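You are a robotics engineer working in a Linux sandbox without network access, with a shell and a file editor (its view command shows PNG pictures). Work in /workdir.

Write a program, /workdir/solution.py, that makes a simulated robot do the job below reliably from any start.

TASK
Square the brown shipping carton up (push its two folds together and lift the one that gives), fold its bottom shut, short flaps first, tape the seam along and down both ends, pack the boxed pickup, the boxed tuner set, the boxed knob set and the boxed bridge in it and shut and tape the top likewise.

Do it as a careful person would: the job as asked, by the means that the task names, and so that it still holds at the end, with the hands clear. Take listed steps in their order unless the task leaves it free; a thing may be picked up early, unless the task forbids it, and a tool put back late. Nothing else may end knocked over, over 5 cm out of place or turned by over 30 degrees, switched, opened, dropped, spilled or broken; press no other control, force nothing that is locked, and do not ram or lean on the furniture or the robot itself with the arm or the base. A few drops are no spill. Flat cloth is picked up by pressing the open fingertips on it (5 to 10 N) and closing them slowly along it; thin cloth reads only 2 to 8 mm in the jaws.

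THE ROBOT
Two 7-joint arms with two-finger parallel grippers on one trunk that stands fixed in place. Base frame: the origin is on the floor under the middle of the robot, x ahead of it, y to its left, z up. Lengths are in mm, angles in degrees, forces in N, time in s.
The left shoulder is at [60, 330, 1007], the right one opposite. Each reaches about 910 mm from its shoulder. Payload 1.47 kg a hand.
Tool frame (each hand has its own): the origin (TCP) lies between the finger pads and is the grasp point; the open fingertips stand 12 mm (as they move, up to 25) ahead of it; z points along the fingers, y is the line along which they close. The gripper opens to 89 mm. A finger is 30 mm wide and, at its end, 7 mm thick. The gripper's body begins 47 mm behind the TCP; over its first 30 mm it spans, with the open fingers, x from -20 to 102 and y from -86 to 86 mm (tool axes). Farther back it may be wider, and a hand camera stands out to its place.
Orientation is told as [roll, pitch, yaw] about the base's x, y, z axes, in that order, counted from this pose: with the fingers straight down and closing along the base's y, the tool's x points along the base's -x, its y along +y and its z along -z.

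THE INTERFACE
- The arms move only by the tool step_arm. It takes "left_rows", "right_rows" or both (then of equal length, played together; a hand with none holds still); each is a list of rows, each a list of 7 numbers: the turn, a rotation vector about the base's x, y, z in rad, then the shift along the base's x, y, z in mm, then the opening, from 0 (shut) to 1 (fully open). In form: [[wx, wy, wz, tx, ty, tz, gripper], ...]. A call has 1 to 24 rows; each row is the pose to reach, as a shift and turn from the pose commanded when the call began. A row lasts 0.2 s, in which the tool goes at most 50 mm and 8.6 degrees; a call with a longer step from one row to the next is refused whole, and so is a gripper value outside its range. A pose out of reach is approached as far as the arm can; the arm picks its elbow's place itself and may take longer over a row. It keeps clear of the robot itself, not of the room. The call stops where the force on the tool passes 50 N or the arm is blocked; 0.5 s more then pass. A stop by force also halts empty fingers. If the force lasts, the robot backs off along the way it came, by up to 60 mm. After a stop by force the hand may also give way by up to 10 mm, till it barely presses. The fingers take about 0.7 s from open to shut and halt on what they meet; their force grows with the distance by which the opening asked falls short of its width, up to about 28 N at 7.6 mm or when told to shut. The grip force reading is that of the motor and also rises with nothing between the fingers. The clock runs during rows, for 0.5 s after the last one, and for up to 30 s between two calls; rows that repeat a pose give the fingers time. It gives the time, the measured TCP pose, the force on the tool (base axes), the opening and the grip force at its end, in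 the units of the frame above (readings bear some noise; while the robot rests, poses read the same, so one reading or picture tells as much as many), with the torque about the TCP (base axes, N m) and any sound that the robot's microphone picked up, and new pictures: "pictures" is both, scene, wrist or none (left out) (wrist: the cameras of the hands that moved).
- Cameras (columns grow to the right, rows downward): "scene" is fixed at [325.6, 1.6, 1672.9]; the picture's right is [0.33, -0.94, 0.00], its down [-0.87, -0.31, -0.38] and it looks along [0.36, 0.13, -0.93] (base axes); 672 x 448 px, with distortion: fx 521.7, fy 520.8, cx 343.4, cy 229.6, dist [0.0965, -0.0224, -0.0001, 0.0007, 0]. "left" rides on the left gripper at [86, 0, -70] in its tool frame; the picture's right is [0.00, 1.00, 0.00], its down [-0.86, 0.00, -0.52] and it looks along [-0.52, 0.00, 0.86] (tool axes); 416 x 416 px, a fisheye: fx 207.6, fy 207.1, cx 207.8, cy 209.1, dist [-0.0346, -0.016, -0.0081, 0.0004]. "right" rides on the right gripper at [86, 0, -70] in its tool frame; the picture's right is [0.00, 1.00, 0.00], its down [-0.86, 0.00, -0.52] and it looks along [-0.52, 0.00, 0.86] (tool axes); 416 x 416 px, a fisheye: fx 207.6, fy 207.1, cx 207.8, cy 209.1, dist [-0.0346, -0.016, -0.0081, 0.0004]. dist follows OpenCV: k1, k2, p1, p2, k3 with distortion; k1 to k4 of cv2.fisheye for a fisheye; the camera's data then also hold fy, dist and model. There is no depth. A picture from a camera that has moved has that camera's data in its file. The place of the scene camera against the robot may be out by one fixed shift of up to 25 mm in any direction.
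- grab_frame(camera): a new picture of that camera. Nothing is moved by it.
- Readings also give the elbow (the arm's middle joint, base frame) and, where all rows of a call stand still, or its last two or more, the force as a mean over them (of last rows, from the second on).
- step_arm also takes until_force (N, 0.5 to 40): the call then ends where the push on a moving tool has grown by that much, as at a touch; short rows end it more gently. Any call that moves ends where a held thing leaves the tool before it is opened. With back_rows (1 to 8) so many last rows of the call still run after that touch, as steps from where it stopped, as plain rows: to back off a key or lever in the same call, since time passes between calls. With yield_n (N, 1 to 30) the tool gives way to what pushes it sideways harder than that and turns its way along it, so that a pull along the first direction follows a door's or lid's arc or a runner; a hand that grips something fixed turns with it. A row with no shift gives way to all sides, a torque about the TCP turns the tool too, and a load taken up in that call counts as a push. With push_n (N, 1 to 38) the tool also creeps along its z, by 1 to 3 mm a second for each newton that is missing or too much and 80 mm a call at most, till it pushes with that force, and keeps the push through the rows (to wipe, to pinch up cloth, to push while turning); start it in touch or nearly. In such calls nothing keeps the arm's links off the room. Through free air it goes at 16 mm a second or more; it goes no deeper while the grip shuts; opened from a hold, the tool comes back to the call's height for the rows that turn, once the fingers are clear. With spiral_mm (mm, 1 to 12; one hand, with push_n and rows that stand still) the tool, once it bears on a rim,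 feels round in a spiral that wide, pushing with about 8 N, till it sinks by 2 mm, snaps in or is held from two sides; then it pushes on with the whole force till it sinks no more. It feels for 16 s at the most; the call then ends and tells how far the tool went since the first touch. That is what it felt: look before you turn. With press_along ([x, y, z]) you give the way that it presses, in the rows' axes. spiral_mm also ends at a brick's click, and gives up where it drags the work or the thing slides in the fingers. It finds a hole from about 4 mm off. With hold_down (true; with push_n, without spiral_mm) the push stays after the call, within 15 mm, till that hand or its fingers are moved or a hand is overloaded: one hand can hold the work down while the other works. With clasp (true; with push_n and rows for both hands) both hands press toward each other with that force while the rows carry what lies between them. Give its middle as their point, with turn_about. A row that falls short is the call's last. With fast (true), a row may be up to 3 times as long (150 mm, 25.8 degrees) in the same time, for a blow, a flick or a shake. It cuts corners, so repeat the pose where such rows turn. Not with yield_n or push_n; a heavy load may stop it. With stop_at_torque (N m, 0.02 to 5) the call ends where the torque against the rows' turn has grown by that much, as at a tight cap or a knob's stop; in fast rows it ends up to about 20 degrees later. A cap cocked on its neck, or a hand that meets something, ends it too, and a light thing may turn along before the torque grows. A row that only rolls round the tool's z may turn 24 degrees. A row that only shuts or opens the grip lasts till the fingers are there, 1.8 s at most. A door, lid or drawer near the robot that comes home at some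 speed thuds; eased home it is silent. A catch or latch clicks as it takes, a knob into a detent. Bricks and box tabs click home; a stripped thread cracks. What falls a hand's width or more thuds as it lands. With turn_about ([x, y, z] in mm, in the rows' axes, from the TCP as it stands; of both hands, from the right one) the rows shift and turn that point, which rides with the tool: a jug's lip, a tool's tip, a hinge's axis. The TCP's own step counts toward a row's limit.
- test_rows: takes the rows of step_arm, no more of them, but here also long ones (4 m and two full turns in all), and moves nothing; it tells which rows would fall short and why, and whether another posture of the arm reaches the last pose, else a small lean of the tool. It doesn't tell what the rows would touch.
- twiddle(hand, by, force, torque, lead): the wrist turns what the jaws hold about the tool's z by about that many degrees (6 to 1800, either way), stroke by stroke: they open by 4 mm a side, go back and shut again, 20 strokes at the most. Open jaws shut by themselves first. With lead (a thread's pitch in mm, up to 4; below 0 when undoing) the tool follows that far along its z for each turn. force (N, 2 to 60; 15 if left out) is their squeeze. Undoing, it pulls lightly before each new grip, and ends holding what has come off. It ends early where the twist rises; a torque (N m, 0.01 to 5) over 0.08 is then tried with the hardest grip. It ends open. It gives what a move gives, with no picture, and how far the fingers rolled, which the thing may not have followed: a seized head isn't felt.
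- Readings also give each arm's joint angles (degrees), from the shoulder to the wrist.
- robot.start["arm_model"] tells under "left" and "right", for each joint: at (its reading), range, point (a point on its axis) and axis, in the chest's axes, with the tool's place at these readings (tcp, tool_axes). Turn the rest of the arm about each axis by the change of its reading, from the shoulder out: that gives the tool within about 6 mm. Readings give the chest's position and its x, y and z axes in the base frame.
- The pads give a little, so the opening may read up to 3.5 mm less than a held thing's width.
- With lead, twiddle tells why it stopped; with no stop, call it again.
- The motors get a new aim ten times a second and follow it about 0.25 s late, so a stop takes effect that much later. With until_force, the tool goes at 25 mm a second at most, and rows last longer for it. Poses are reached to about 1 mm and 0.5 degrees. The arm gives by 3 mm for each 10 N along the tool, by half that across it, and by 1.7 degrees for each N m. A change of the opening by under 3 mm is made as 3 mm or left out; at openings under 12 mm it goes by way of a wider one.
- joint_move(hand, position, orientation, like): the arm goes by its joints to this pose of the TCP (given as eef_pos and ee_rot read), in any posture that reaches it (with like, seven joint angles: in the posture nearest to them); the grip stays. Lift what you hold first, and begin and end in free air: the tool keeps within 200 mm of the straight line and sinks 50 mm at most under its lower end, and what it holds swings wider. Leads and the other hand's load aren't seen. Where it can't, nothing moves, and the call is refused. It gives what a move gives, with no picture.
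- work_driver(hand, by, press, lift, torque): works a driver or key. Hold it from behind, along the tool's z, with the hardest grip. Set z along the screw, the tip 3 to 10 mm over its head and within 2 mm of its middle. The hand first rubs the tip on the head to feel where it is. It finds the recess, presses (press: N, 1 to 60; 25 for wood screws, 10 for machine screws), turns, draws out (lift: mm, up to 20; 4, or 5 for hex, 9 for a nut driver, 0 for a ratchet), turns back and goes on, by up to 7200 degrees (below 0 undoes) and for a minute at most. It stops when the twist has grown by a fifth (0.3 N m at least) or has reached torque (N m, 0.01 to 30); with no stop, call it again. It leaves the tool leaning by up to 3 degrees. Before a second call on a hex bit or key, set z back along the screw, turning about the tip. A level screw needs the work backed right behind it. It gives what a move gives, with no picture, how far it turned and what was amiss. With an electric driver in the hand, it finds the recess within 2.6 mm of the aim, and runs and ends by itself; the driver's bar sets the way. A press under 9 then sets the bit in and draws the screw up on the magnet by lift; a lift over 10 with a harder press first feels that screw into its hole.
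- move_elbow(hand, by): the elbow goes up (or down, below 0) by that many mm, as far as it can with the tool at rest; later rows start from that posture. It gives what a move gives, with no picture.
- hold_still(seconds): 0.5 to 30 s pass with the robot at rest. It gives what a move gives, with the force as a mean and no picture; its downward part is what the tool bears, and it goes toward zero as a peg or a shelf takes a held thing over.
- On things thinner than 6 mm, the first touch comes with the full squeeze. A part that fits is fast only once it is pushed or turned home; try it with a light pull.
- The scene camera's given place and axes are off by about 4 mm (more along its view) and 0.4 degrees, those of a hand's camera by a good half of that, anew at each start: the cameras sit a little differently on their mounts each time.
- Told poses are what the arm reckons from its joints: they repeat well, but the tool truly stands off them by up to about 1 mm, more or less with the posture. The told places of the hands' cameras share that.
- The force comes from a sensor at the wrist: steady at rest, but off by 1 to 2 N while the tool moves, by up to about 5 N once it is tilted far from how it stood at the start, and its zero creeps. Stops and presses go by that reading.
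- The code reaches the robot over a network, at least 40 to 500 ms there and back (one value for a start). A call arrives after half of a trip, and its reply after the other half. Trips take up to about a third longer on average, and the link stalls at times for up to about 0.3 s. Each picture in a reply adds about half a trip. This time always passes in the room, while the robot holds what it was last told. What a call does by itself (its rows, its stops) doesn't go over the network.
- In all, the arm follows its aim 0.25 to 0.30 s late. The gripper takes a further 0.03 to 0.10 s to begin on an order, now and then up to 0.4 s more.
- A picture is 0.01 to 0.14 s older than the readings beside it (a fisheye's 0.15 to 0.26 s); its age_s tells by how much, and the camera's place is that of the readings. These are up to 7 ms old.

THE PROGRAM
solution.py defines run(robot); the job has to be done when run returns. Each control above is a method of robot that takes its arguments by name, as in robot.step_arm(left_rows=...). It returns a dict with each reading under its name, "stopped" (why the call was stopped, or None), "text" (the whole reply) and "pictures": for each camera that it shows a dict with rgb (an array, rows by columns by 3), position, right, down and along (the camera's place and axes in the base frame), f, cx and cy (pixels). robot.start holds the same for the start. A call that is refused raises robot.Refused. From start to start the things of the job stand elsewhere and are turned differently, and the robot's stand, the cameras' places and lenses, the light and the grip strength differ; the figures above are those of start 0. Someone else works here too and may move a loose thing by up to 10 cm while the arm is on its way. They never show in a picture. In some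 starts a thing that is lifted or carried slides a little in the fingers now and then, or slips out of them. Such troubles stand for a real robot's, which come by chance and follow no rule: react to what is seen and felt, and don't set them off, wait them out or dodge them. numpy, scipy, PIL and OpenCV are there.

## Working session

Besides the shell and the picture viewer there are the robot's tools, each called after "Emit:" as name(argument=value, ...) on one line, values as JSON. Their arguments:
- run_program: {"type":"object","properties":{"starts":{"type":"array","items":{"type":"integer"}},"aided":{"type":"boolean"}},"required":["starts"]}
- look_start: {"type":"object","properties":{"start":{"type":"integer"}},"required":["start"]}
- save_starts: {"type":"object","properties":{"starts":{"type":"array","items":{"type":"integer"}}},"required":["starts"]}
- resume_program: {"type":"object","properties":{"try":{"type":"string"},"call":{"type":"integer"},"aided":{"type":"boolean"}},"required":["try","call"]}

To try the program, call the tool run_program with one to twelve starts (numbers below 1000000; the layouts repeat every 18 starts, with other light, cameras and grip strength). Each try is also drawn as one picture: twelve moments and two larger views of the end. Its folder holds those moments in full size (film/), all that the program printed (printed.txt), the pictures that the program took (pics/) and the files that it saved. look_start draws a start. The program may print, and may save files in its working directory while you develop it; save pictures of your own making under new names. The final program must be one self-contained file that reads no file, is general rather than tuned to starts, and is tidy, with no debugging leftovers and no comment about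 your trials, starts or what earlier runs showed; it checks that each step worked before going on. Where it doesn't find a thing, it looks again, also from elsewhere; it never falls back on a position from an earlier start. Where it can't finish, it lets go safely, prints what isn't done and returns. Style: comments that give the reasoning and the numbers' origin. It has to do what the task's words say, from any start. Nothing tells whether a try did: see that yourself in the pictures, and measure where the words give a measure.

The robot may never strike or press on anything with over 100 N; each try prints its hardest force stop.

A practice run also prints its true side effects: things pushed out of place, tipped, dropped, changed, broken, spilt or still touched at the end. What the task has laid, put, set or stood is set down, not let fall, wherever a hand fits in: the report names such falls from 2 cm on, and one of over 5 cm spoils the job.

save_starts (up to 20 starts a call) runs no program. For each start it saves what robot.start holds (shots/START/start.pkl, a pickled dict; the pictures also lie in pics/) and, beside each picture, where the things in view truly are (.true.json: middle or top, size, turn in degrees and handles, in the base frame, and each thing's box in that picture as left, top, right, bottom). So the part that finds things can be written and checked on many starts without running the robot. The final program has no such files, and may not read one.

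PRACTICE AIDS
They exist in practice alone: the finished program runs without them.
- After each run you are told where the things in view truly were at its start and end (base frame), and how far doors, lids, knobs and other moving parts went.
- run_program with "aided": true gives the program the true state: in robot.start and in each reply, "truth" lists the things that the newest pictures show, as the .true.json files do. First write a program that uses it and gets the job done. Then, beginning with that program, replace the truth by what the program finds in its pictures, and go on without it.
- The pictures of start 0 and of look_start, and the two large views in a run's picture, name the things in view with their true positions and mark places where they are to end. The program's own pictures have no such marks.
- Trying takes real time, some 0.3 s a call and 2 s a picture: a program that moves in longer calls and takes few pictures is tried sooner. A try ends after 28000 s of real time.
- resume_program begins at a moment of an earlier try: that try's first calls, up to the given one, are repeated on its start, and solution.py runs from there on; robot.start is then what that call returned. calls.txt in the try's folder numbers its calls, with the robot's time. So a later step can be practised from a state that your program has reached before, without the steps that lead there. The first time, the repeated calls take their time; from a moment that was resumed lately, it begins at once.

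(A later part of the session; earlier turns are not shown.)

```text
truly, parts that move: brown shipping carton back wall turns from 90 (shut) to 0 (open) degrees: 178 at the start, 45 to 178 on the way, 91 at the end; brown shipping carton back bottom flap turns from 90 (shut) to 0 (open) degrees: 0 at the start, -0.5 to 90.3 on the way, 90 at the end; brown shipping carton back top flap turns from 90 (shut) to 0 (open) degrees: 0 at the start, -1 to 90.3 on the way, 90.3 at the end; brown shipping carton left bottom flap turns from 90 (shut) to 0 (open) degrees: 0 at the start, 0 to 124.2 on the way, 89.7 at the end; brown shipping carton front bottom flap turns from 90 (shut) to 0 (open) degrees: 0 at the start, -1 to 90.3 on the way, 90 at the end; brown shipping carton left wall turns from 90 (shut) to 0 (open) degrees: 2 at the start, 2 to 135 on the way, 89 at the end; brown shipping carton front top flap turns from 90 (shut) to 0 (open) degrees: 0 at the start, -0.6 to 90.3 on the way, 90.3 at the end; brown shipping carton left top flap turns from 90 (shut) to 0 (open) degrees: 0 at the start, 0 to 108.8 on the way, 90 at the end
Trying to pack the tuner set: the tuner set left the left hand.

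start 518: the program ran to its end; ended at 322 s after 146 calls; force stops 0; side effects: none; picture: runs/073_start518/film.png
truly, at the start (base frame, mm): boxed pickup middle [705.0, 253.0, 758.0], turned -5.0 degrees; brown shipping carton inside top [484.0, 194.0, 818.0], turned -114.0 degrees; boxed tuner set middle [712.0, -35.0, 757.0], turned -177.0 degrees; boxed knob set middle [775.0, 82.0, 755.0], turned -47.0 degrees; boxed bridge middle [749.0, -136.0, 754.0], turned 140.0 degrees; brown shipping carton left wall middle [537.0, 204.0, 748.0], turned to 2.0 degrees (shut 90.0, open 0.0); brown shipping carton left bottom flap middle [459.0, 238.0, 748.0], turned to 0.0 degrees (shut 90.0, open 0.0); brown shipping carton left top flap middle [615.0, 170.0, 748.0], turned to 0.0 degrees (shut 90.0, open 0.0); brown shipping carton front bottom flap middle [444.0, 212.0, 742.0], turned to 0.0 degrees (shut 90.0, open 0.0); wound copper coil middle [605.0, 500.0, 746.0], turned -90.0 degrees; flat ceramic magnet middle [655.0, 500.0, 743.0], turned -90.0 degrees; brown shipping carton front top flap middle [607.0, 140.0, 742.0], turned to 0.0 degrees (shut 90.0, open 0.0); steel pole piece middle [811.0, 452.0, 756.0], turned -90.0 degrees; steel pole piece middle [811.0, 484.0, 756.0], turned -90.0 degrees; steel pole piece middle [843.0, 452.0, 756.0], turned -90.0 degrees; brown shipping carton back wall middle [465.0, 39.0, 751.0], turned to 178.0 degrees (shut 90.0, open 0.0)
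truly, at the end (base frame, mm): brown shipping carton middle [602.0, 69.0, 893.0], turned 164.0 degrees; boxed pickup middle [708.0, 263.0, 758.0], turned -19.0 degrees; brown shipping carton inside top [590.0, 29.0, 815.0], turned 164.0 degrees; boxed tuner set middle [713.0, -35.0, 757.0], turned -177.0 degrees; boxed knob set middle [775.0, 82.0, 755.0], turned -47.0 degrees; boxed bridge middle [749.0, -136.0, 754.0], turned 140.0 degrees; brown shipping carton right top flap middle [506.0, 187.0, 821.0], turned to 0.0 degrees (shut 90.0, open 0.0); brown shipping carton front top flap middle [626.0, 155.0, 895.0], turned to 0.2 degrees (shut 90.0, open 0.0); red tape gun middle [489.0, -223.0, 769.0], turned 4.0 degrees; brown shipping carton right wall middle [483.0, 106.0, 818.0], turned to 76.3 degrees (shut 90.0, open 0.0); brown shipping carton front bottom flap middle [577.0, -16.0, 890.0], turned to -0.4 degrees (shut 90.0, open 0.0); brown shipping carton right bottom flap middle [459.0, 24.0, 816.0], turned to 0.1 degrees (shut 90.0, open 0.0); brown shipping carton back top flap middle [594.0, 169.0, 743.0], turned to -3.8 degrees (shut 90.0, open 0.0); brown shipping carton left top flap middle [711.0, 128.0, 820.0], turned to -0.0 degrees (shut 90.0, open 0.0); brown shipping carton back wall middle [569.0, 83.0, 743.0], turned to 103.7 degrees (shut 90.0, open 0.0); wound copper coil middle [605.0, 500.0, 746.0], turned -90.0 degrees
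truly, parts that move: brown shipping carton left wall turns from 90 (shut) to 0 (open) degrees: 2 at the start, 2 to 135 on the way, 76.3 at the end; brown shipping carton left bottom flap turns from 90 (shut) to 0 (open) degrees: 0 at the start, 0 to 0.2 on the way, 0.2 at the end; brown shipping carton left top flap turns from 90 (shut) to 0 (open) degrees: 0 at the start, -0.1 to 0 on the way, -0 at the end; brown shipping carton front bottom flap turns from 90 (shut) to 0 (open) degrees: 0 at the start, -0.4 to 0 on the way, -0.4 at the end; brown shipping carton front top flap turns from 90 (shut) to 0 (open) degrees: 0 at the start, 0 to 0.2 on the way, 0.2 at the end; brown shipping carton back wall turns from 90 (shut) to 0 (open) degrees: 178 at the start, 45 to 178 on the way, 103.7 at the end; brown shipping carton back bottom flap turns from 90 (shut) to 0 (open) degrees: 0 at the start, 0 to 0 on the way, 0 at the end; brown shipping carton back top flap turns from 90 (shut) to 0 (open) degrees: 0 at the start, -3.8 to 0 on the way, -3.8 at the end
Trying to square the carton up: the left hand fell short of its pose.
Trying to square the carton up: not to be seen: carton.
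Trying to square the carton up: not to be seen: carton.
Trying to square the carton up: not to be seen: carton.
Trying to square the carton up: not to be seen: carton.
Trying to square the carton up: not to be seen: carton.
Trying to square the carton up: not to be seen: carton.
Trying to square the carton up: not to be seen: carton.
Stopped: eight tries to square the carton up failed. Not done: square the carton up; fold the short bottom flaps; fold the long bottom flaps; tape the bottom; put the gun back; turn the carton over; pack the pickup; pack the tuner set; pack the knob set; pack the bridge; fold the short top flaps; fold the long top flaps; tape the top; put the gun back.

start 519: the program ran to its end; ended at 735 s after 381 calls; force stops 0; side effects: none; picture: runs/073_start519/film.png
truly, at the start (base frame, mm): boxed pickup middle [587.0, 227.0, 758.0], turned -99.0 degrees; brown shipping carton inside top [528.0, 37.0, 818.0], turned -96.0 degrees; boxed tuner set middle [713.0, 159.0, 757.0], turned 161.0 degrees; boxed knob set middle [758.0, -66.0, 755.0], turned 126.0 degrees; boxed bridge middle [754.0, -226.0, 754.0], turned 87.0 degrees; wound copper coil middle [605.0, 400.0, 746.0], turned -90.0 degrees; brown shipping carton back bottom flap middle [468.0, -107.0, 751.0], turned to 0.0 degrees (shut 90.0, open 0.0); brown shipping carton back wall middle [556.0, -117.0, 751.0], turned to 178.0 degrees (shut 90.0, open 0.0); flat ceramic magnet middle [655.0, 400.0, 743.0], turned -90.0 degrees; brown shipping carton left bottom flap middle [491.0, 71.0, 748.0], turned to 0.0 degrees (shut 90.0, open 0.0); brown shipping carton left wall middle [576.0, 62.0, 748.0], turned to 2.0 degrees (shut 90.0, open 0.0); brown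 shipping carton front bottom flap middle [484.0, 42.0, 742.0], turned to 0.0 degrees (shut 90.0, open 0.0); red tape gun middle [550.0, -334.0, 769.0], turned -5.0 degrees; brown shipping carton back top flap middle [644.0, -127.0, 751.0], turned to 0.0 degrees (shut 90.0, open 0.0); brass baseplate middle [620.0, 530.0, 749.0], turned -90.0 degrees; brown shipping carton left top flap middle [660.0, 52.0, 748.0], turned to 0.0 degrees (shut 90.0, open 0.0)
truly, at the end (base frame, mm): brown shipping carton middle [508.0, 104.0, 792.0], turned -7.0 degrees; brown shipping carton right top flap middle [569.0, 19.0, 839.0], turned to 90.0 degrees (shut 90.0, open 0.0); brown shipping carton back top flap middle [499.0, -11.0, 843.0], turned to 90.3 degrees (shut 90.0, open 0.0); brown shipping carton right wall middle [607.0, 16.0, 792.0], turned to 88.4 degrees (shut 90.0, open 0.0); brown shipping carton left top flap middle [433.0, 37.0, 839.0], turned to 90.0 degrees (shut 90.0, open 0.0); brown shipping carton left wall middle [395.0, 40.0, 792.0], turned to 88.4 degrees (shut 90.0, open 0.0); brown shipping carton front top flap middle [503.0, 67.0, 843.0], turned to 90.3 degrees (shut 90.0, open 0.0); brown shipping carton back wall middle [494.0, -49.0, 792.0], turned to 91.6 degrees (shut 90.0, open 0.0); carton leaflet middle [935.0, -7.0, 873.0], turned -84.0 degrees; red tape gun middle [548.0, -336.0, 769.0], turned -4.0 degrees
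truly, parts that move: brown shipping carton back bottom flap turns from 90 (shut) to 0 (open) degrees: 0 at the start, -0.2 to 90.3 on the way, 90 at the end; brown shipping carton back wall turns from 90 (shut) to 0 (open) degrees: 178 at the start, 45 to 178 on the way, 91.6 at the end; brown shipping carton left bottom flap turns from 90 (shut) to 0 (open) degrees: 0 at the start, 0 to 123.6 on the way, 89.7 at the end; brown shipping carton left wall turns from 90 (shut) to 0 (open) degrees: 2 at the start, 2 to 135 on the way, 88.4 at the end; brown shipping carton front bottom flap turns from 90 (shut) to 0 (open) degrees: 0 at the start, -0.2 to 90.3 on the way, 90 at the end; brown shipping carton back top flap turns from 90 (shut) to 0 (open) degrees: 0 at the start, -1 to 90.3 on the way, 90.3 at the end; brown shipping carton left top flap turns from 90 (shut) to 0 (open) degrees: 0 at the start, 0 to 109.7 on the way, 90 at the end; brown shipping carton front top flap turns from 90 (shut) to 0 (open) degrees: 0 at the start, -0.8 to 90.3 on the way, 90.3 at the end
Trying to pack the pickup: the pickup left the left hand.

start 520: the program ran to its end; ended at 828 s after 379 calls; force stops 0; side effects: none; picture: runs/073_start520/film.png
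truly, at the start (base frame, mm): boxed pickup middle [678.0, 92.0, 758.0], turned -100.0 degrees; brown shipping carton inside top [590.0, -99.0, 818.0], turned -94.0 degrees; boxed tuner set middle [801.0, -31.0, 757.0], turned -91.0 degrees; boxed knob set middle [812.0, -165.0, 755.0], turned -103.0 degrees; boxed bridge middle [777.0, -304.0, 754.0], turned -92.0 degrees; brown shipping carton back bottom flap middle [535.0, -246.0, 751.0], turned to 0.0 degrees (shut 90.0, open 0.0); brown shipping carton front bottom flap middle [546.0, -96.0, 742.0], turned to 0.0 degrees (shut 90.0, open 0.0); brown shipping carton left bottom flap middle [552.0, -67.0, 748.0], turned to 0.0 degrees (shut 90.0, open 0.0); brown shipping carton back wall middle [624.0, -252.0, 751.0], turned to 178.0 degrees (shut 90.0, open 0.0); brown shipping carton left wall middle [636.0, -72.0, 748.0], turned to 2.0 degrees (shut 90.0, open 0.0); wound copper coil middle [705.0, 300.0, 746.0], turned -90.0 degrees; brown shipping carton back top flap middle [713.0, -258.0, 751.0], turned to 0.0 degrees (shut 90.0, open 0.0); red tape gun middle [662.0, -428.0, 769.0], turned -1.0 degrees; brown shipping carton front top flap middle [723.0, -109.0, 742.0], turned to 0.0 degrees (shut 90.0, open 0.0); brown shipping carton left top flap middle [721.0, -78.0, 748.0], turned to 0.0 degrees (shut 90.0, open 0.0); flat ceramic magnet middle [755.0, 300.0, 743.0], turned -90.0 degrees
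truly, at the end (base frame, mm): brown shipping carton middle [559.0, 27.0, 792.0], turned -8.0 degrees; brown shipping carton right top flap middle [619.0, -60.0, 839.0], turned to 89.8 degrees (shut 90.0, open 0.0); brown shipping carton back top flap middle [549.0, -88.0, 843.0], turned to 90.0 degrees (shut 90.0, open 0.0); brown shipping carton right wall middle [657.0, -64.0, 792.0], turned to 87.8 degrees (shut 90.0, open 0.0); brown shipping carton left top flap middle [483.0, -39.0, 839.0], turned to 89.8 degrees (shut 90.0, open 0.0); brown shipping carton left wall middle [445.0, -35.0, 792.0], turned to 87.8 degrees (shut 90.0, open 0.0); brown shipping carton front top flap middle [554.0, -11.0, 843.0], turned to 90.1 degrees (shut 90.0, open 0.0); brown shipping carton back wall middle [544.0, -126.0, 792.0], turned to 92.2 degrees (shut 90.0, open 0.0); carton leaflet middle [957.0, -85.0, 873.0], turned -89.0 degrees; red tape gun middle [660.0, -429.0, 769.0], turned 2.0 degrees
truly, parts that move: brown shipping carton back bottom flap turns from 90 (shut) to 0 (open) degrees: 0 at the start, -1.2 to 90.3 on the way, 90 at the end; brown shipping carton front bottom flap turns from 90 (shut) to 0 (open) degrees: 0 at the start, -1.5 to 90.3 on the way, 90 at the end; brown shipping carton left bottom flap turns from 90 (shut) to 0 (open) degrees: 0 at the start, 0 to 122.8 on the way, 89.7 at the end; brown shipping carton back wall turns from 90 (shut) to 0 (open) degrees: 178 at the start, 45 to 178 on the way, 92.2 at the end; brown shipping carton left wall turns from 90 (shut) to 0 (open) degrees: 2 at the start, 2 to 135 on the way, 87.8 at the end; brown shipping carton back top flap turns from 90 (shut) to 0 (open) degrees: 0 at the start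, -1.2 to 90 on the way, 90 at the end; brown shipping carton front top flap turns from 90 (shut) to 0 (open) degrees: 0 at the start, -0.5 to 90.1 on the way, 90.1 at the end; brown shipping carton left top flap turns from 90 (shut) to 0 (open) degrees: 0 at the start, 0 to 108.8 on the way, 89.8 at the end

start 521: the program ran to its end; ended at 764 s after 392 calls; force stops 0; side effects: none; picture: runs/073_start521/film.png
truly, at the start (base frame, mm): boxed pickup middle [654.0, 246.0, 758.0], turned -99.0 degrees; brown shipping carton inside top [552.0, 77.0, 818.0], turned -107.0 degrees; boxed tuner set middle [807.0, 145.0, 757.0], turned -100.0 degrees; boxed knob set middle [790.0, 12.0, 755.0], turned 32.0 degrees; boxed bridge middle [810.0, -154.0, 754.0], turned 130.0 degrees; brown shipping carton back bottom flap middle [465.0, -53.0, 751.0], turned to 0.0 degrees (shut 90.0, open 0.0); brown shipping carton back wall middle [550.0, -79.0, 751.0], turned to 178.0 degrees (shut 90.0, open 0.0); brown shipping carton back top flap middle [635.0, -105.0, 751.0], turned to 0.0 degrees (shut 90.0, open 0.0); brown shipping carton front bottom flap middle [510.0, 91.0, 742.0], turned to 0.0 degrees (shut 90.0, open 0.0); red tape gun middle [607.0, -288.0, 769.0], turned -1.0 degrees; brown shipping carton left bottom flap middle [523.0, 118.0, 748.0], turned to 0.0 degrees (shut 90.0, open 0.0); brown shipping carton left wall middle [604.0, 93.0, 748.0], turned to 2.0 degrees (shut 90.0, open 0.0); brown shipping carton front top flap middle [680.0, 38.0, 742.0], turned to 0.0 degrees (shut 90.0, open 0.0); brown shipping carton left top flap middle [685.0, 68.0, 748.0], turned to 0.0 degrees (shut 90.0, open 0.0); wound copper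 coil middle [705.0, 450.0, 746.0], turned -90.0 degrees
truly, at the end (base frame, mm): brown shipping carton middle [562.0, 103.0, 792.0], turned -7.0 degrees; brown shipping carton right top flap middle [623.0, 17.0, 839.0], turned to 90.0 degrees (shut 90.0, open 0.0); brown shipping carton back top flap middle [553.0, -12.0, 843.0], turned to 90.2 degrees (shut 90.0, open 0.0); brown shipping carton right wall middle [661.0, 13.0, 792.0], turned to 88.1 degrees (shut 90.0, open 0.0); brown shipping carton left top flap middle [487.0, 36.0, 839.0], turned to 90.0 degrees (shut 90.0, open 0.0); brown shipping carton left wall middle [449.0, 40.0, 792.0], turned to 88.1 degrees (shut 90.0, open 0.0); brown shipping carton front top flap middle [558.0, 65.0, 843.0], turned to 90.3 degrees (shut 90.0, open 0.0); brown shipping carton back wall middle [548.0, -50.0, 792.0], turned to 91.9 degrees (shut 90.0, open 0.0); red tape gun middle [605.0, -288.0, 769.0], turned 0.0 degrees; carton leaflet middle [1049.0, 59.0, 873.0], turned -90.0 degrees
truly, parts that move: brown shipping carton back bottom flap turns from 90 (shut) to 0 (open) degrees: 0 at the start, -0.9 to 90.3 on the way, 90 at the end; brown shipping carton back wall turns from 90 (shut) to 0 (open) degrees: 178 at the start, 45 to 178 on the way, 91.9 at the end; brown shipping carton back top flap turns from 90 (shut) to 0 (open) degrees: 0 at the start, -1.2 to 90.3 on the way, 90.2 at the end; brown shipping carton front bottom flap turns from 90 (shut) to 0 (open) degrees: 0 at the start, -0.9 to 90.3 on the way, 90 at the end; brown shipping carton left bottom flap turns from 90 (shut) to 0 (open) degrees: 0 at the start, 0 to 122.6 on the way, 89.7 at the end; brown shipping carton left wall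 turns from 90 (shut) to 0 (open) degrees: 2 at the start, 2 to 135 on the way, 88.1 at the end; brown shipping carton front top flap turns from 90 (shut) to 0 (open) degrees: 0 at the start, -0.7 to 90.3 on the way, 90.3 at the end; brown shipping carton left top flap turns from 90 (shut) to 0 (open) degrees: 0 at the start, 0 to 108.8 on the way, 90 at the end

start 522: the program ran to its end; ended at 667 s after 373 calls; force stops 0; side effects: none; picture: runs/073_start522/film.png
truly, at the start (base frame, mm): boxed pickup middle [758.0, 323.0, 758.0], turned 79.0 degrees; brown shipping carton inside top [570.0, 120.0, 818.0], turned -90.0 degrees; boxed tuner set middle [822.0, 186.0, 757.0], turned -99.0 degrees; boxed knob set middle [638.0, 279.0, 755.0], turned 81.0 degrees; boxed bridge middle [824.0, -74.0, 754.0], turned 12.0 degrees; brown shipping carton back bottom flap middle [526.0, -30.0, 751.0], turned to 0.0 degrees (shut 90.0, open 0.0); brown shipping carton back wall middle [615.0, -30.0, 751.0], turned to 178.0 degrees (shut 90.0, open 0.0); red tape gun middle [613.0, -232.0, 769.0], turned 0.0 degrees; brown shipping carton back top flap middle [704.0, -30.0, 751.0], turned to 0.0 degrees (shut 90.0, open 0.0); brown shipping carton front bottom flap middle [526.0, 120.0, 742.0], turned to 0.0 degrees (shut 90.0, open 0.0); brown shipping carton left bottom flap middle [530.0, 150.0, 748.0], turned to 0.0 degrees (shut 90.0, open 0.0); brown shipping carton left wall middle [615.0, 150.0, 748.0], turned to 2.0 degrees (shut 90.0, open 0.0); brown shipping carton front top flap middle [704.0, 120.0, 742.0], turned to 0.0 degrees (shut 90.0, open 0.0); brown shipping carton left top flap middle [700.0, 150.0, 748.0], turned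 to 0.0 degrees (shut 90.0, open 0.0)
truly, at the end (base frame, mm): brown shipping carton middle [560.0, 136.0, 792.0], turned -6.0 degrees; brown shipping carton right top flap middle [621.0, 51.0, 839.0], turned to 89.9 degrees (shut 90.0, open 0.0); brown shipping carton back top flap middle [551.0, 21.0, 843.0], turned to 90.1 degrees (shut 90.0, open 0.0); brown shipping carton right wall middle [659.0, 47.0, 792.0], turned to 88.4 degrees (shut 90.0, open 0.0); brown shipping carton left top flap middle [485.0, 68.0, 839.0], turned to 89.9 degrees (shut 90.0, open 0.0); brown shipping carton left wall middle [447.0, 71.0, 792.0], turned to 88.4 degrees (shut 90.0, open 0.0); brown shipping carton front top flap middle [555.0, 98.0, 843.0], turned to 90.2 degrees (shut 90.0, open 0.0); brown shipping carton back wall middle [546.0, -17.0, 792.0], turned to 91.6 degrees (shut 90.0, open 0.0); red tape gun middle [612.0, -233.0, 769.0], turned 0.0 degrees; carton leaflet middle [1004.0, 30.0, 873.0], turned -90.0 degrees
truly, parts that move: brown shipping carton back bottom flap turns from 90 (shut) to 0 (open) degrees: 0 at the start, -0.5 to 90.3 on the way, 90 at the end; brown shipping carton back wall turns from 90 (shut) to 0 (open) degrees: 178 at the start, 45 to 178 on the way, 91.6 at the end; brown shipping carton back top flap turns from 90 (shut) to 0 (open) degrees: 0 at the start, -1.5 to 90.2 on the way, 90.1 at the end; brown shipping carton front bottom flap turns from 90 (shut) to 0 (open) degrees: 0 at the start, -0.6 to 90.3 on the way, 90 at the end; brown shipping carton left bottom flap turns from 90 (shut) to 0 (open) degrees: 0 at the start, 0 to 122.2 on the way, 89.7 at the end; brown shipping carton left wall turns from 90 (shut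) to 0 (open) degrees: 2 at the start, 2 to 135 on the way, 88.4 at the end; brown shipping carton front top flap turns from 90 (shut) to 0 (open) degrees: 0 at the start, -1.3 to 90.2 on the way, 90.2 at the end; brown shipping carton left top flap turns from 90 (shut) to 0 (open) degrees: 0 at the start, 0 to 109.5 on the way, 89.9 at the end

start 523: the program ran to its end; ended at 604 s after 343 calls; force stops 0; side effects: none; picture: runs/073_start523/film.png
truly, at the start (base frame, mm): boxed pickup middle [736.0, 195.0, 758.0], turned -135.0 degrees; brown shipping carton inside top [492.0, 23.0, 818.0], turned -114.0 degrees; boxed tuner set middle [604.0, 268.0, 757.0], turned -77.0 degrees; boxed knob set middle [732.0, 52.0, 755.0], turned 118.0 degrees; boxed bridge middle [710.0, -127.0, 754.0], turned -95.0 degrees; brown shipping carton back wall middle [471.0, -132.0, 751.0], turned to 178.0 degrees (shut 90.0, open 0.0); brown shipping carton back bottom flap middle [390.0, -95.0, 751.0], turned to 0.0 degrees (shut 90.0, open 0.0); brown shipping carton back top flap middle [552.0, -168.0, 751.0], turned to 0.0 degrees (shut 90.0, open 0.0); red tape gun middle [578.0, -278.0, 769.0], turned 1.0 degrees; brown shipping carton left bottom flap middle [468.0, 67.0, 748.0], turned to 0.0 degrees (shut 90.0, open 0.0); brown shipping carton front bottom flap middle [452.0, 42.0, 742.0], turned to 0.0 degrees (shut 90.0, open 0.0); brown shipping carton left wall middle [545.0, 32.0, 748.0], turned to 2.0 degrees (shut 90.0, open 0.0); brown shipping carton front top flap middle [614.0, -32.0, 742.0], turned to 0.0 degrees (shut 90.0, open 0.0); brown shipping carton left top flap middle [622.0, -3.0, 748.0], turned to 0.0 degrees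 (shut 90.0, open 0.0); wound copper coil middle [605.0, 450.0, 746.0], turned -90.0 degrees; flat ceramic magnet middle [655.0, 450.0, 743.0], turned -90.0 degrees
truly, at the end (base frame, mm): brown shipping carton middle [514.0, 117.0, 792.0], turned -6.0 degrees; brown shipping carton right top flap middle [576.0, 32.0, 839.0], turned to 90.0 degrees (shut 90.0, open 0.0); brown shipping carton back top flap middle [506.0, 2.0, 843.0], turned to 90.2 degrees (shut 90.0, open 0.0); brown shipping carton right wall middle [614.0, 29.0, 792.0], turned to 88.1 degrees (shut 90.0, open 0.0); brown shipping carton left top flap middle [440.0, 49.0, 839.0], turned to 90.0 degrees (shut 90.0, open 0.0); brown shipping carton left wall middle [402.0, 52.0, 792.0], turned to 88.1 degrees (shut 90.0, open 0.0); brown shipping carton front top flap middle [510.0, 79.0, 843.0], turned to 90.3 degrees (shut 90.0, open 0.0); brown shipping carton back wall middle [502.0, -36.0, 792.0], turned to 91.9 degrees (shut 90.0, open 0.0); red tape gun middle [579.0, -278.0, 769.0], turned 2.0 degrees; carton leaflet middle [940.0, -26.0, 873.0], turned -86.0 degrees
truly, parts that move: brown shipping carton back wall turns from 90 (shut) to 0 (open) degrees: 178 at the start, 45 to 178 on the way, 91.9 at the end; brown shipping carton back bottom flap turns from 90 (shut) to 0 (open) degrees: 0 at the start, -0.2 to 90.3 on the way, 90 at the end; brown shipping carton back top flap turns from 90 (shut) to 0 (open) degrees: 0 at the start, -1 to 90.3 on the way, 90.2 at the end; brown shipping carton left bottom flap turns from 90 (shut) to 0 (open) degrees: 0 at the start, 0 to 122 on the way, 89.7 at the end; brown shipping carton front bottom flap turns from 90 (shut) to 0 (open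) degrees: 0 at the start, -0.1 to 90.3 on the way, 90 at the end; brown shipping carton left wall turns from 90 (shut) to 0 (open) degrees: 2 at the start, 2 to 135 on the way, 88.1 at the end; brown shipping carton front top flap turns from 90 (shut) to 0 (open) degrees: 0 at the start, -0.5 to 90.3 on the way, 90.3 at the end; brown shipping carton left top flap turns from 90 (shut) to 0 (open) degrees: 0 at the start, 0 to 108.3 on the way, 90 at the end
```

View /workdir/runs/073_start516/film.png

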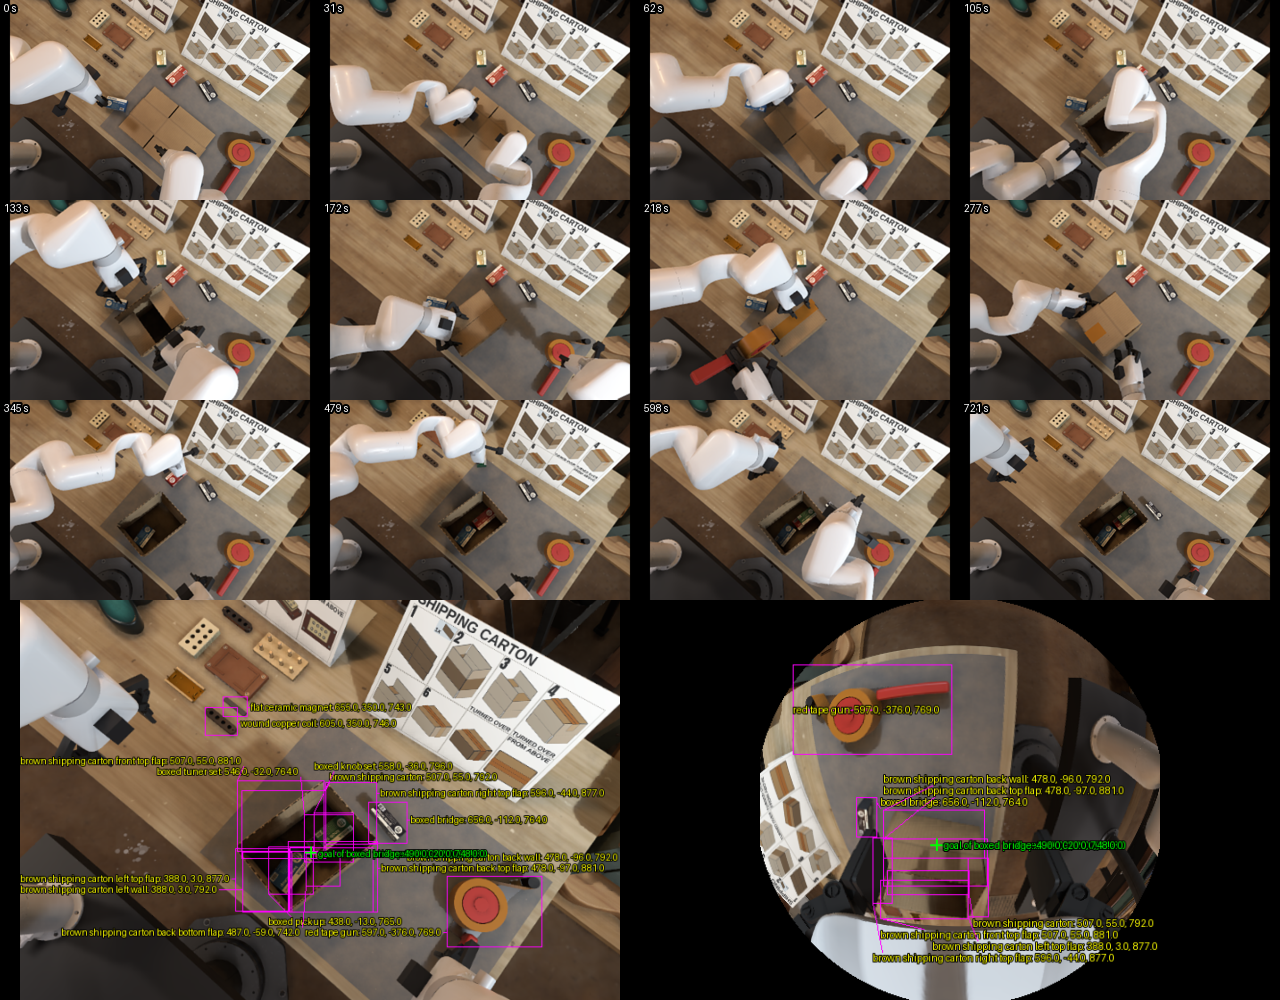

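```bash
cd /workdir; head -c 1500 runs/073_start518/calls.txt; echo; sed -n 8,60p runs/073_start518/calls.txt | cut -c1-200; ls runs/073_start518
```

```text
1 5.8 s joint_move
2 7.9 s joint_move
3 8.7 s step_arm
4 8.8 s grab_frame
5 8.9 s grab_frame
6 9.8 s step_arm
7 9.9 s grab_frame
8 10.0 s grab_frame
9 17.8 s step_arm
10 17.9 s grab_frame
11 18.0 s grab_frame
12 19.7 s step_arm
13 20.9 s step_arm
14 21.7 s step_arm
15 22.6 s step_arm
16 25.7 s step_arm
17 27.1 s step_arm
18 28.9 s step_arm
19 30.8 s step_arm
20 30.8 s grab_frame
21 30.9 s grab_frame
22 38.7 s step_arm
23 38.8 s grab_frame
24 38.8 s grab_frame
25 41.1 s step_arm
26 42.5 s step_arm
27 44.3 s step_arm
28 45.1 s step_arm
29 46.0 s step_arm
30 49.2 s step_arm
31 50.6 s step_arm
32 54.5 s step_arm
33 56.5 s step_arm
34 58.1 s step_arm
35 60.5 s step_arm
36 62.0 s step_arm
37 64.2 s step_arm
38 67.6 s step_arm
39 69.2 s step_arm
40 74.2 s step_arm
41 75.7 s step_arm
42 77.3 s step_arm
43 78.7 s step_arm
44 79.5 s step_arm
45 81.0 s step_arm
46 81.8 s step_arm
47 83.2 s step_arm
48 84.0 s step_arm
49 85.9 s joint_move
50 90.4 s joint_move
51 91.2 s step_arm
52 91.3 s grab_frame
53 91.4 s grab_frame
54 98.6 s step_arm
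55 98.6 s grab_frame
56 98.8 s grab_frame
57 106.8 s step_arm
58 106.8 s grab_frame
59 106.9 s grab_frame
60 113.5 s step_arm
61 113.5 s grab_frame
62 113.6 s grab_frame
63 119.7 s step_arm
64 119.8 s grab_frame
65 119.9 s grab_frame
66 127.1 s step_arm
67 127.2 s grab_frame
68 127.3 s grab_frame
69 135.0 s step_arm
70 135.1 s grab_frame
71 135.2 s grab_frame
72 141.5 s step_arm
73 141.6 s grab_frame
74 141.7 s grab_frame
75 148.6 s step_arm
76 148.7 s g
8 10.0 s grab_frame
9 17.8 s step_arm
10 17.9 s grab_frame
11 18.0 s grab_frame
12 19.7 s step_arm
13 20.9 s step_arm
14 21.7 s step_arm
15 22.6 s step_arm
16 25.7 s step_arm
17 27.1 s step_arm
18 28.9 s step_arm
19 30.8 s step_arm
20 30.8 s grab_frame
21 30.9 s grab_frame
22 38.7 s step_arm
23 38.8 s grab_frame
24 38.8 s grab_frame
25 41.1 s step_arm
26 42.5 s step_arm
27 44.3 s step_arm
28 45.1 s step_arm
29 46.0 s step_arm
30 49.2 s step_arm
31 50.6 s step_arm
32 54.5 s step_arm
33 56.5 s step_arm
34 58.1 s step_arm
35 60.5 s step_arm
36 62.0 s step_arm
37 64.2 s step_arm
38 67.6 s step_arm
39 69.2 s step_arm
40 74.2 s step_arm
41 75.7 s step_arm
42 77.3 s step_arm
43 78.7 s step_arm
44 79.5 s step_arm
45 81.0 s step_arm
46 81.8 s step_arm
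47 83.2 s step_arm
48 84.0 s step_arm
49 85.9 s joint_move
50 90.4 s joint_move
51 91.2 s step_arm
52 91.3 s grab_frame
53 91.4 s grab_frame
54 98.6 s step_arm
55 98.6 s grab_frame
56 98.8 s grab_frame
57 106.8 s step_arm
58 106.8 s grab_frame
59 106.9 s grab_frame
60 113.5 s step_arm
calls.txt
film
film.png
pics
printed.txt
solution.py
```

```bash
cd /workdir && awk '$2>500 && $2<600' runs/073_start516/calls.txt | tr '\n' ';'; echo; ls runs/073_start516/pics | grep png | tail -n +95 | tr '\n' ' '; ls runs/073_start516/film; cat montage.py
```

```text
277 501.8 s step_arm;278 501.9 s grab_frame;279 502.1 s grab_frame;280 503.9 s step_arm;281 509.9 s step_arm;282 511.0 s step_arm;283 512.7 s step_arm;284 513.8 s step_arm;285 515.1 s step_arm;286 516.2 s step_arm;287 518.7 s step_arm;288 518.9 s grab_frame;289 519.1 s grab_frame;290 525.5 s step_arm;291 528.9 s step_arm;292 533.3 s step_arm;293 535.4 s step_arm;294 535.5 s grab_frame;295 537.8 s step_arm;296 537.9 s grab_frame;297 539.1 s step_arm;298 541.0 s step_arm;299 541.9 s step_arm;300 542.8 s step_arm;301 544.5 s step_arm;302 546.6 s step_arm;303 546.7 s grab_frame;304 551.8 s step_arm;305 554.0 s step_arm;306 554.1 s grab_frame;307 555.9 s step_arm;308 556.0 s grab_frame;309 558.0 s step_arm;310 559.9 s step_arm;311 561.8 s step_arm;312 564.1 s step_arm;313 565.6 s step_arm;314 567.6 s step_arm;315 569.8 s joint_move;316 569.9 s grab_frame;317 570.1 s grab_frame;318 573.9 s step_arm;319 576.1 s joint_move;320 576.2 s grab_frame;321 576.4 s grab_frame;322 580.7 s step_arm;323 582.3 s joint_move;324 582.6 s grab_frame;325 582.8 s grab_frame;326 586.7 s step_arm;327 588.3 s joint_move;328 588.4 s grab_frame;329 588.6 s grab_frame;330 593.6 s step_arm;331 593.8 s grab_frame;332 594.0 s grab_frame;333 597.7 s step_arm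;334 597.8 s grab_frame;335 598.0 s grab_frame;
379_right.png 381_left.png 382_right.png 384_left.png 385_right.png 387_left.png 388_right.png 390_left.png 391_right.png 393_left.png 394_right.png 396_left.png 397_right.png 400_left.png 401_right.png 403_left.png 404_right.png 406_left.png 407_right.png 409_left.png 410_right.png 412_left.png 413_right.png 415_left.png 416_right.png 418_left.png 419_right.png 421_left.png 422_right.png 425_left.png 426_right.png 428_left.png 429_right.png 431_left.png 432_right.png 434_left.png 435_right.png 437_left.png 438_right.png 440_left.png 441_right.png 443_left.png 444_right.png 446_left.png 447_right.png 450_left.png 451_right.png 453_left.png 454_right.png 456_left.png 457_right.png 459_left.png 460_right.png 00_0s.png
01_31s.png
02_62s.png
03_105s.png
04_133s.png
05_172s.png
06_218s.png
07_277s.png
08_345s.png
09_479s.png
10_598s.png
11_721s.png
import sys
from PIL import Image, ImageDraw
def montage(files,out,cols=3,scale=1.0,labels=None):
    ims=[Image.open(f).convert('RGB') if isinstance(f,str) else f for f in files]
    ims=[i.resize((int(i.width*scale),int(i.height*scale)),Image.LANCZOS) for i in ims]
    w=max(i.width for i in ims);h=max(i.height for i in ims)
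    rows=(len(ims)+cols-1)//cols
    M=Image.new('RGB',(w*cols,h*rows))
    d=ImageDraw.Draw(M)
    for k,i in enumerate(ims):
        M.paste(i,((k%cols)*w,(k//cols)*h))
        lab=labels[k] if labels else (files[k][-28:] if isinstance(files[k],str) else str(k))
        d.rectangle([(k%cols)*w,(k//cols)*h,(k%cols)*w+6*len(lab)+4,(k//cols)*h+12],fill=(0,0,0))
        d.text(((k%cols)*w+2,(k//cols)*h),lab,fill=(255,255,0))
    M.save(out)
if __name__=='__main__':
    montage(sys.argv[4:],sys.argv[1],int(sys.argv[2]),float(sys.argv[3]))
```

View /workdir/runs/073_start518/film.png

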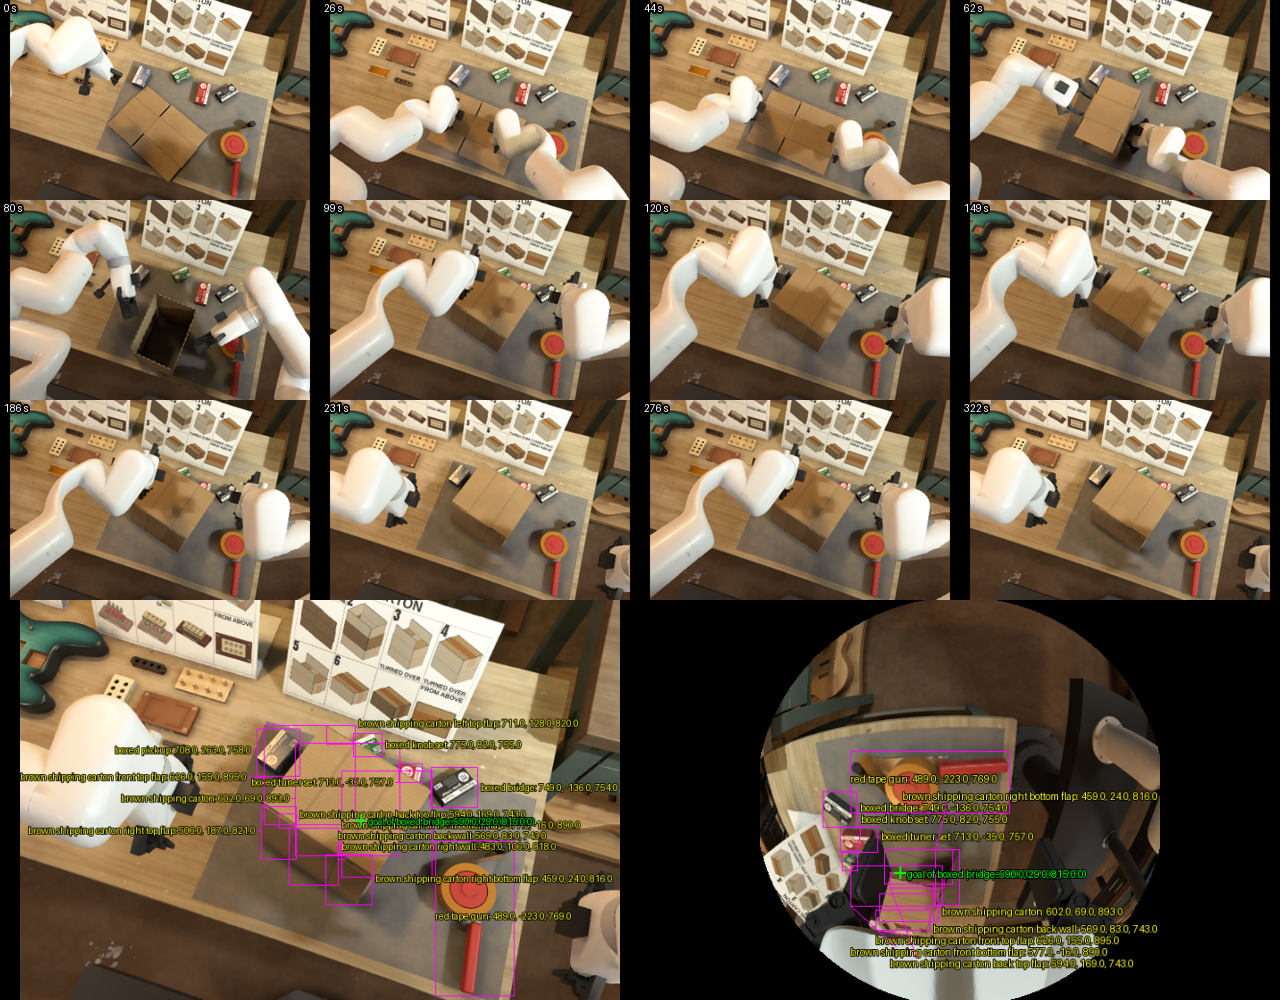

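```bash
cd /workdir
./mka.sh src/p9_dev.py; ./py montage.py tmp/a.png 4 0.75 $(ls runs/073_start516/pics/3{0,1,2,3}*.png | head -16); ls runs/073_start516/pics/3{0,1,2,3}*.png | head -16 | xargs -n1 basename | tr '\n' ' '
```

```text
built
307_left.png 310_left.png 312_left.png 318_left.png 319_right.png 329_left.png 330_right.png 335_right.png 338_right.png 
```

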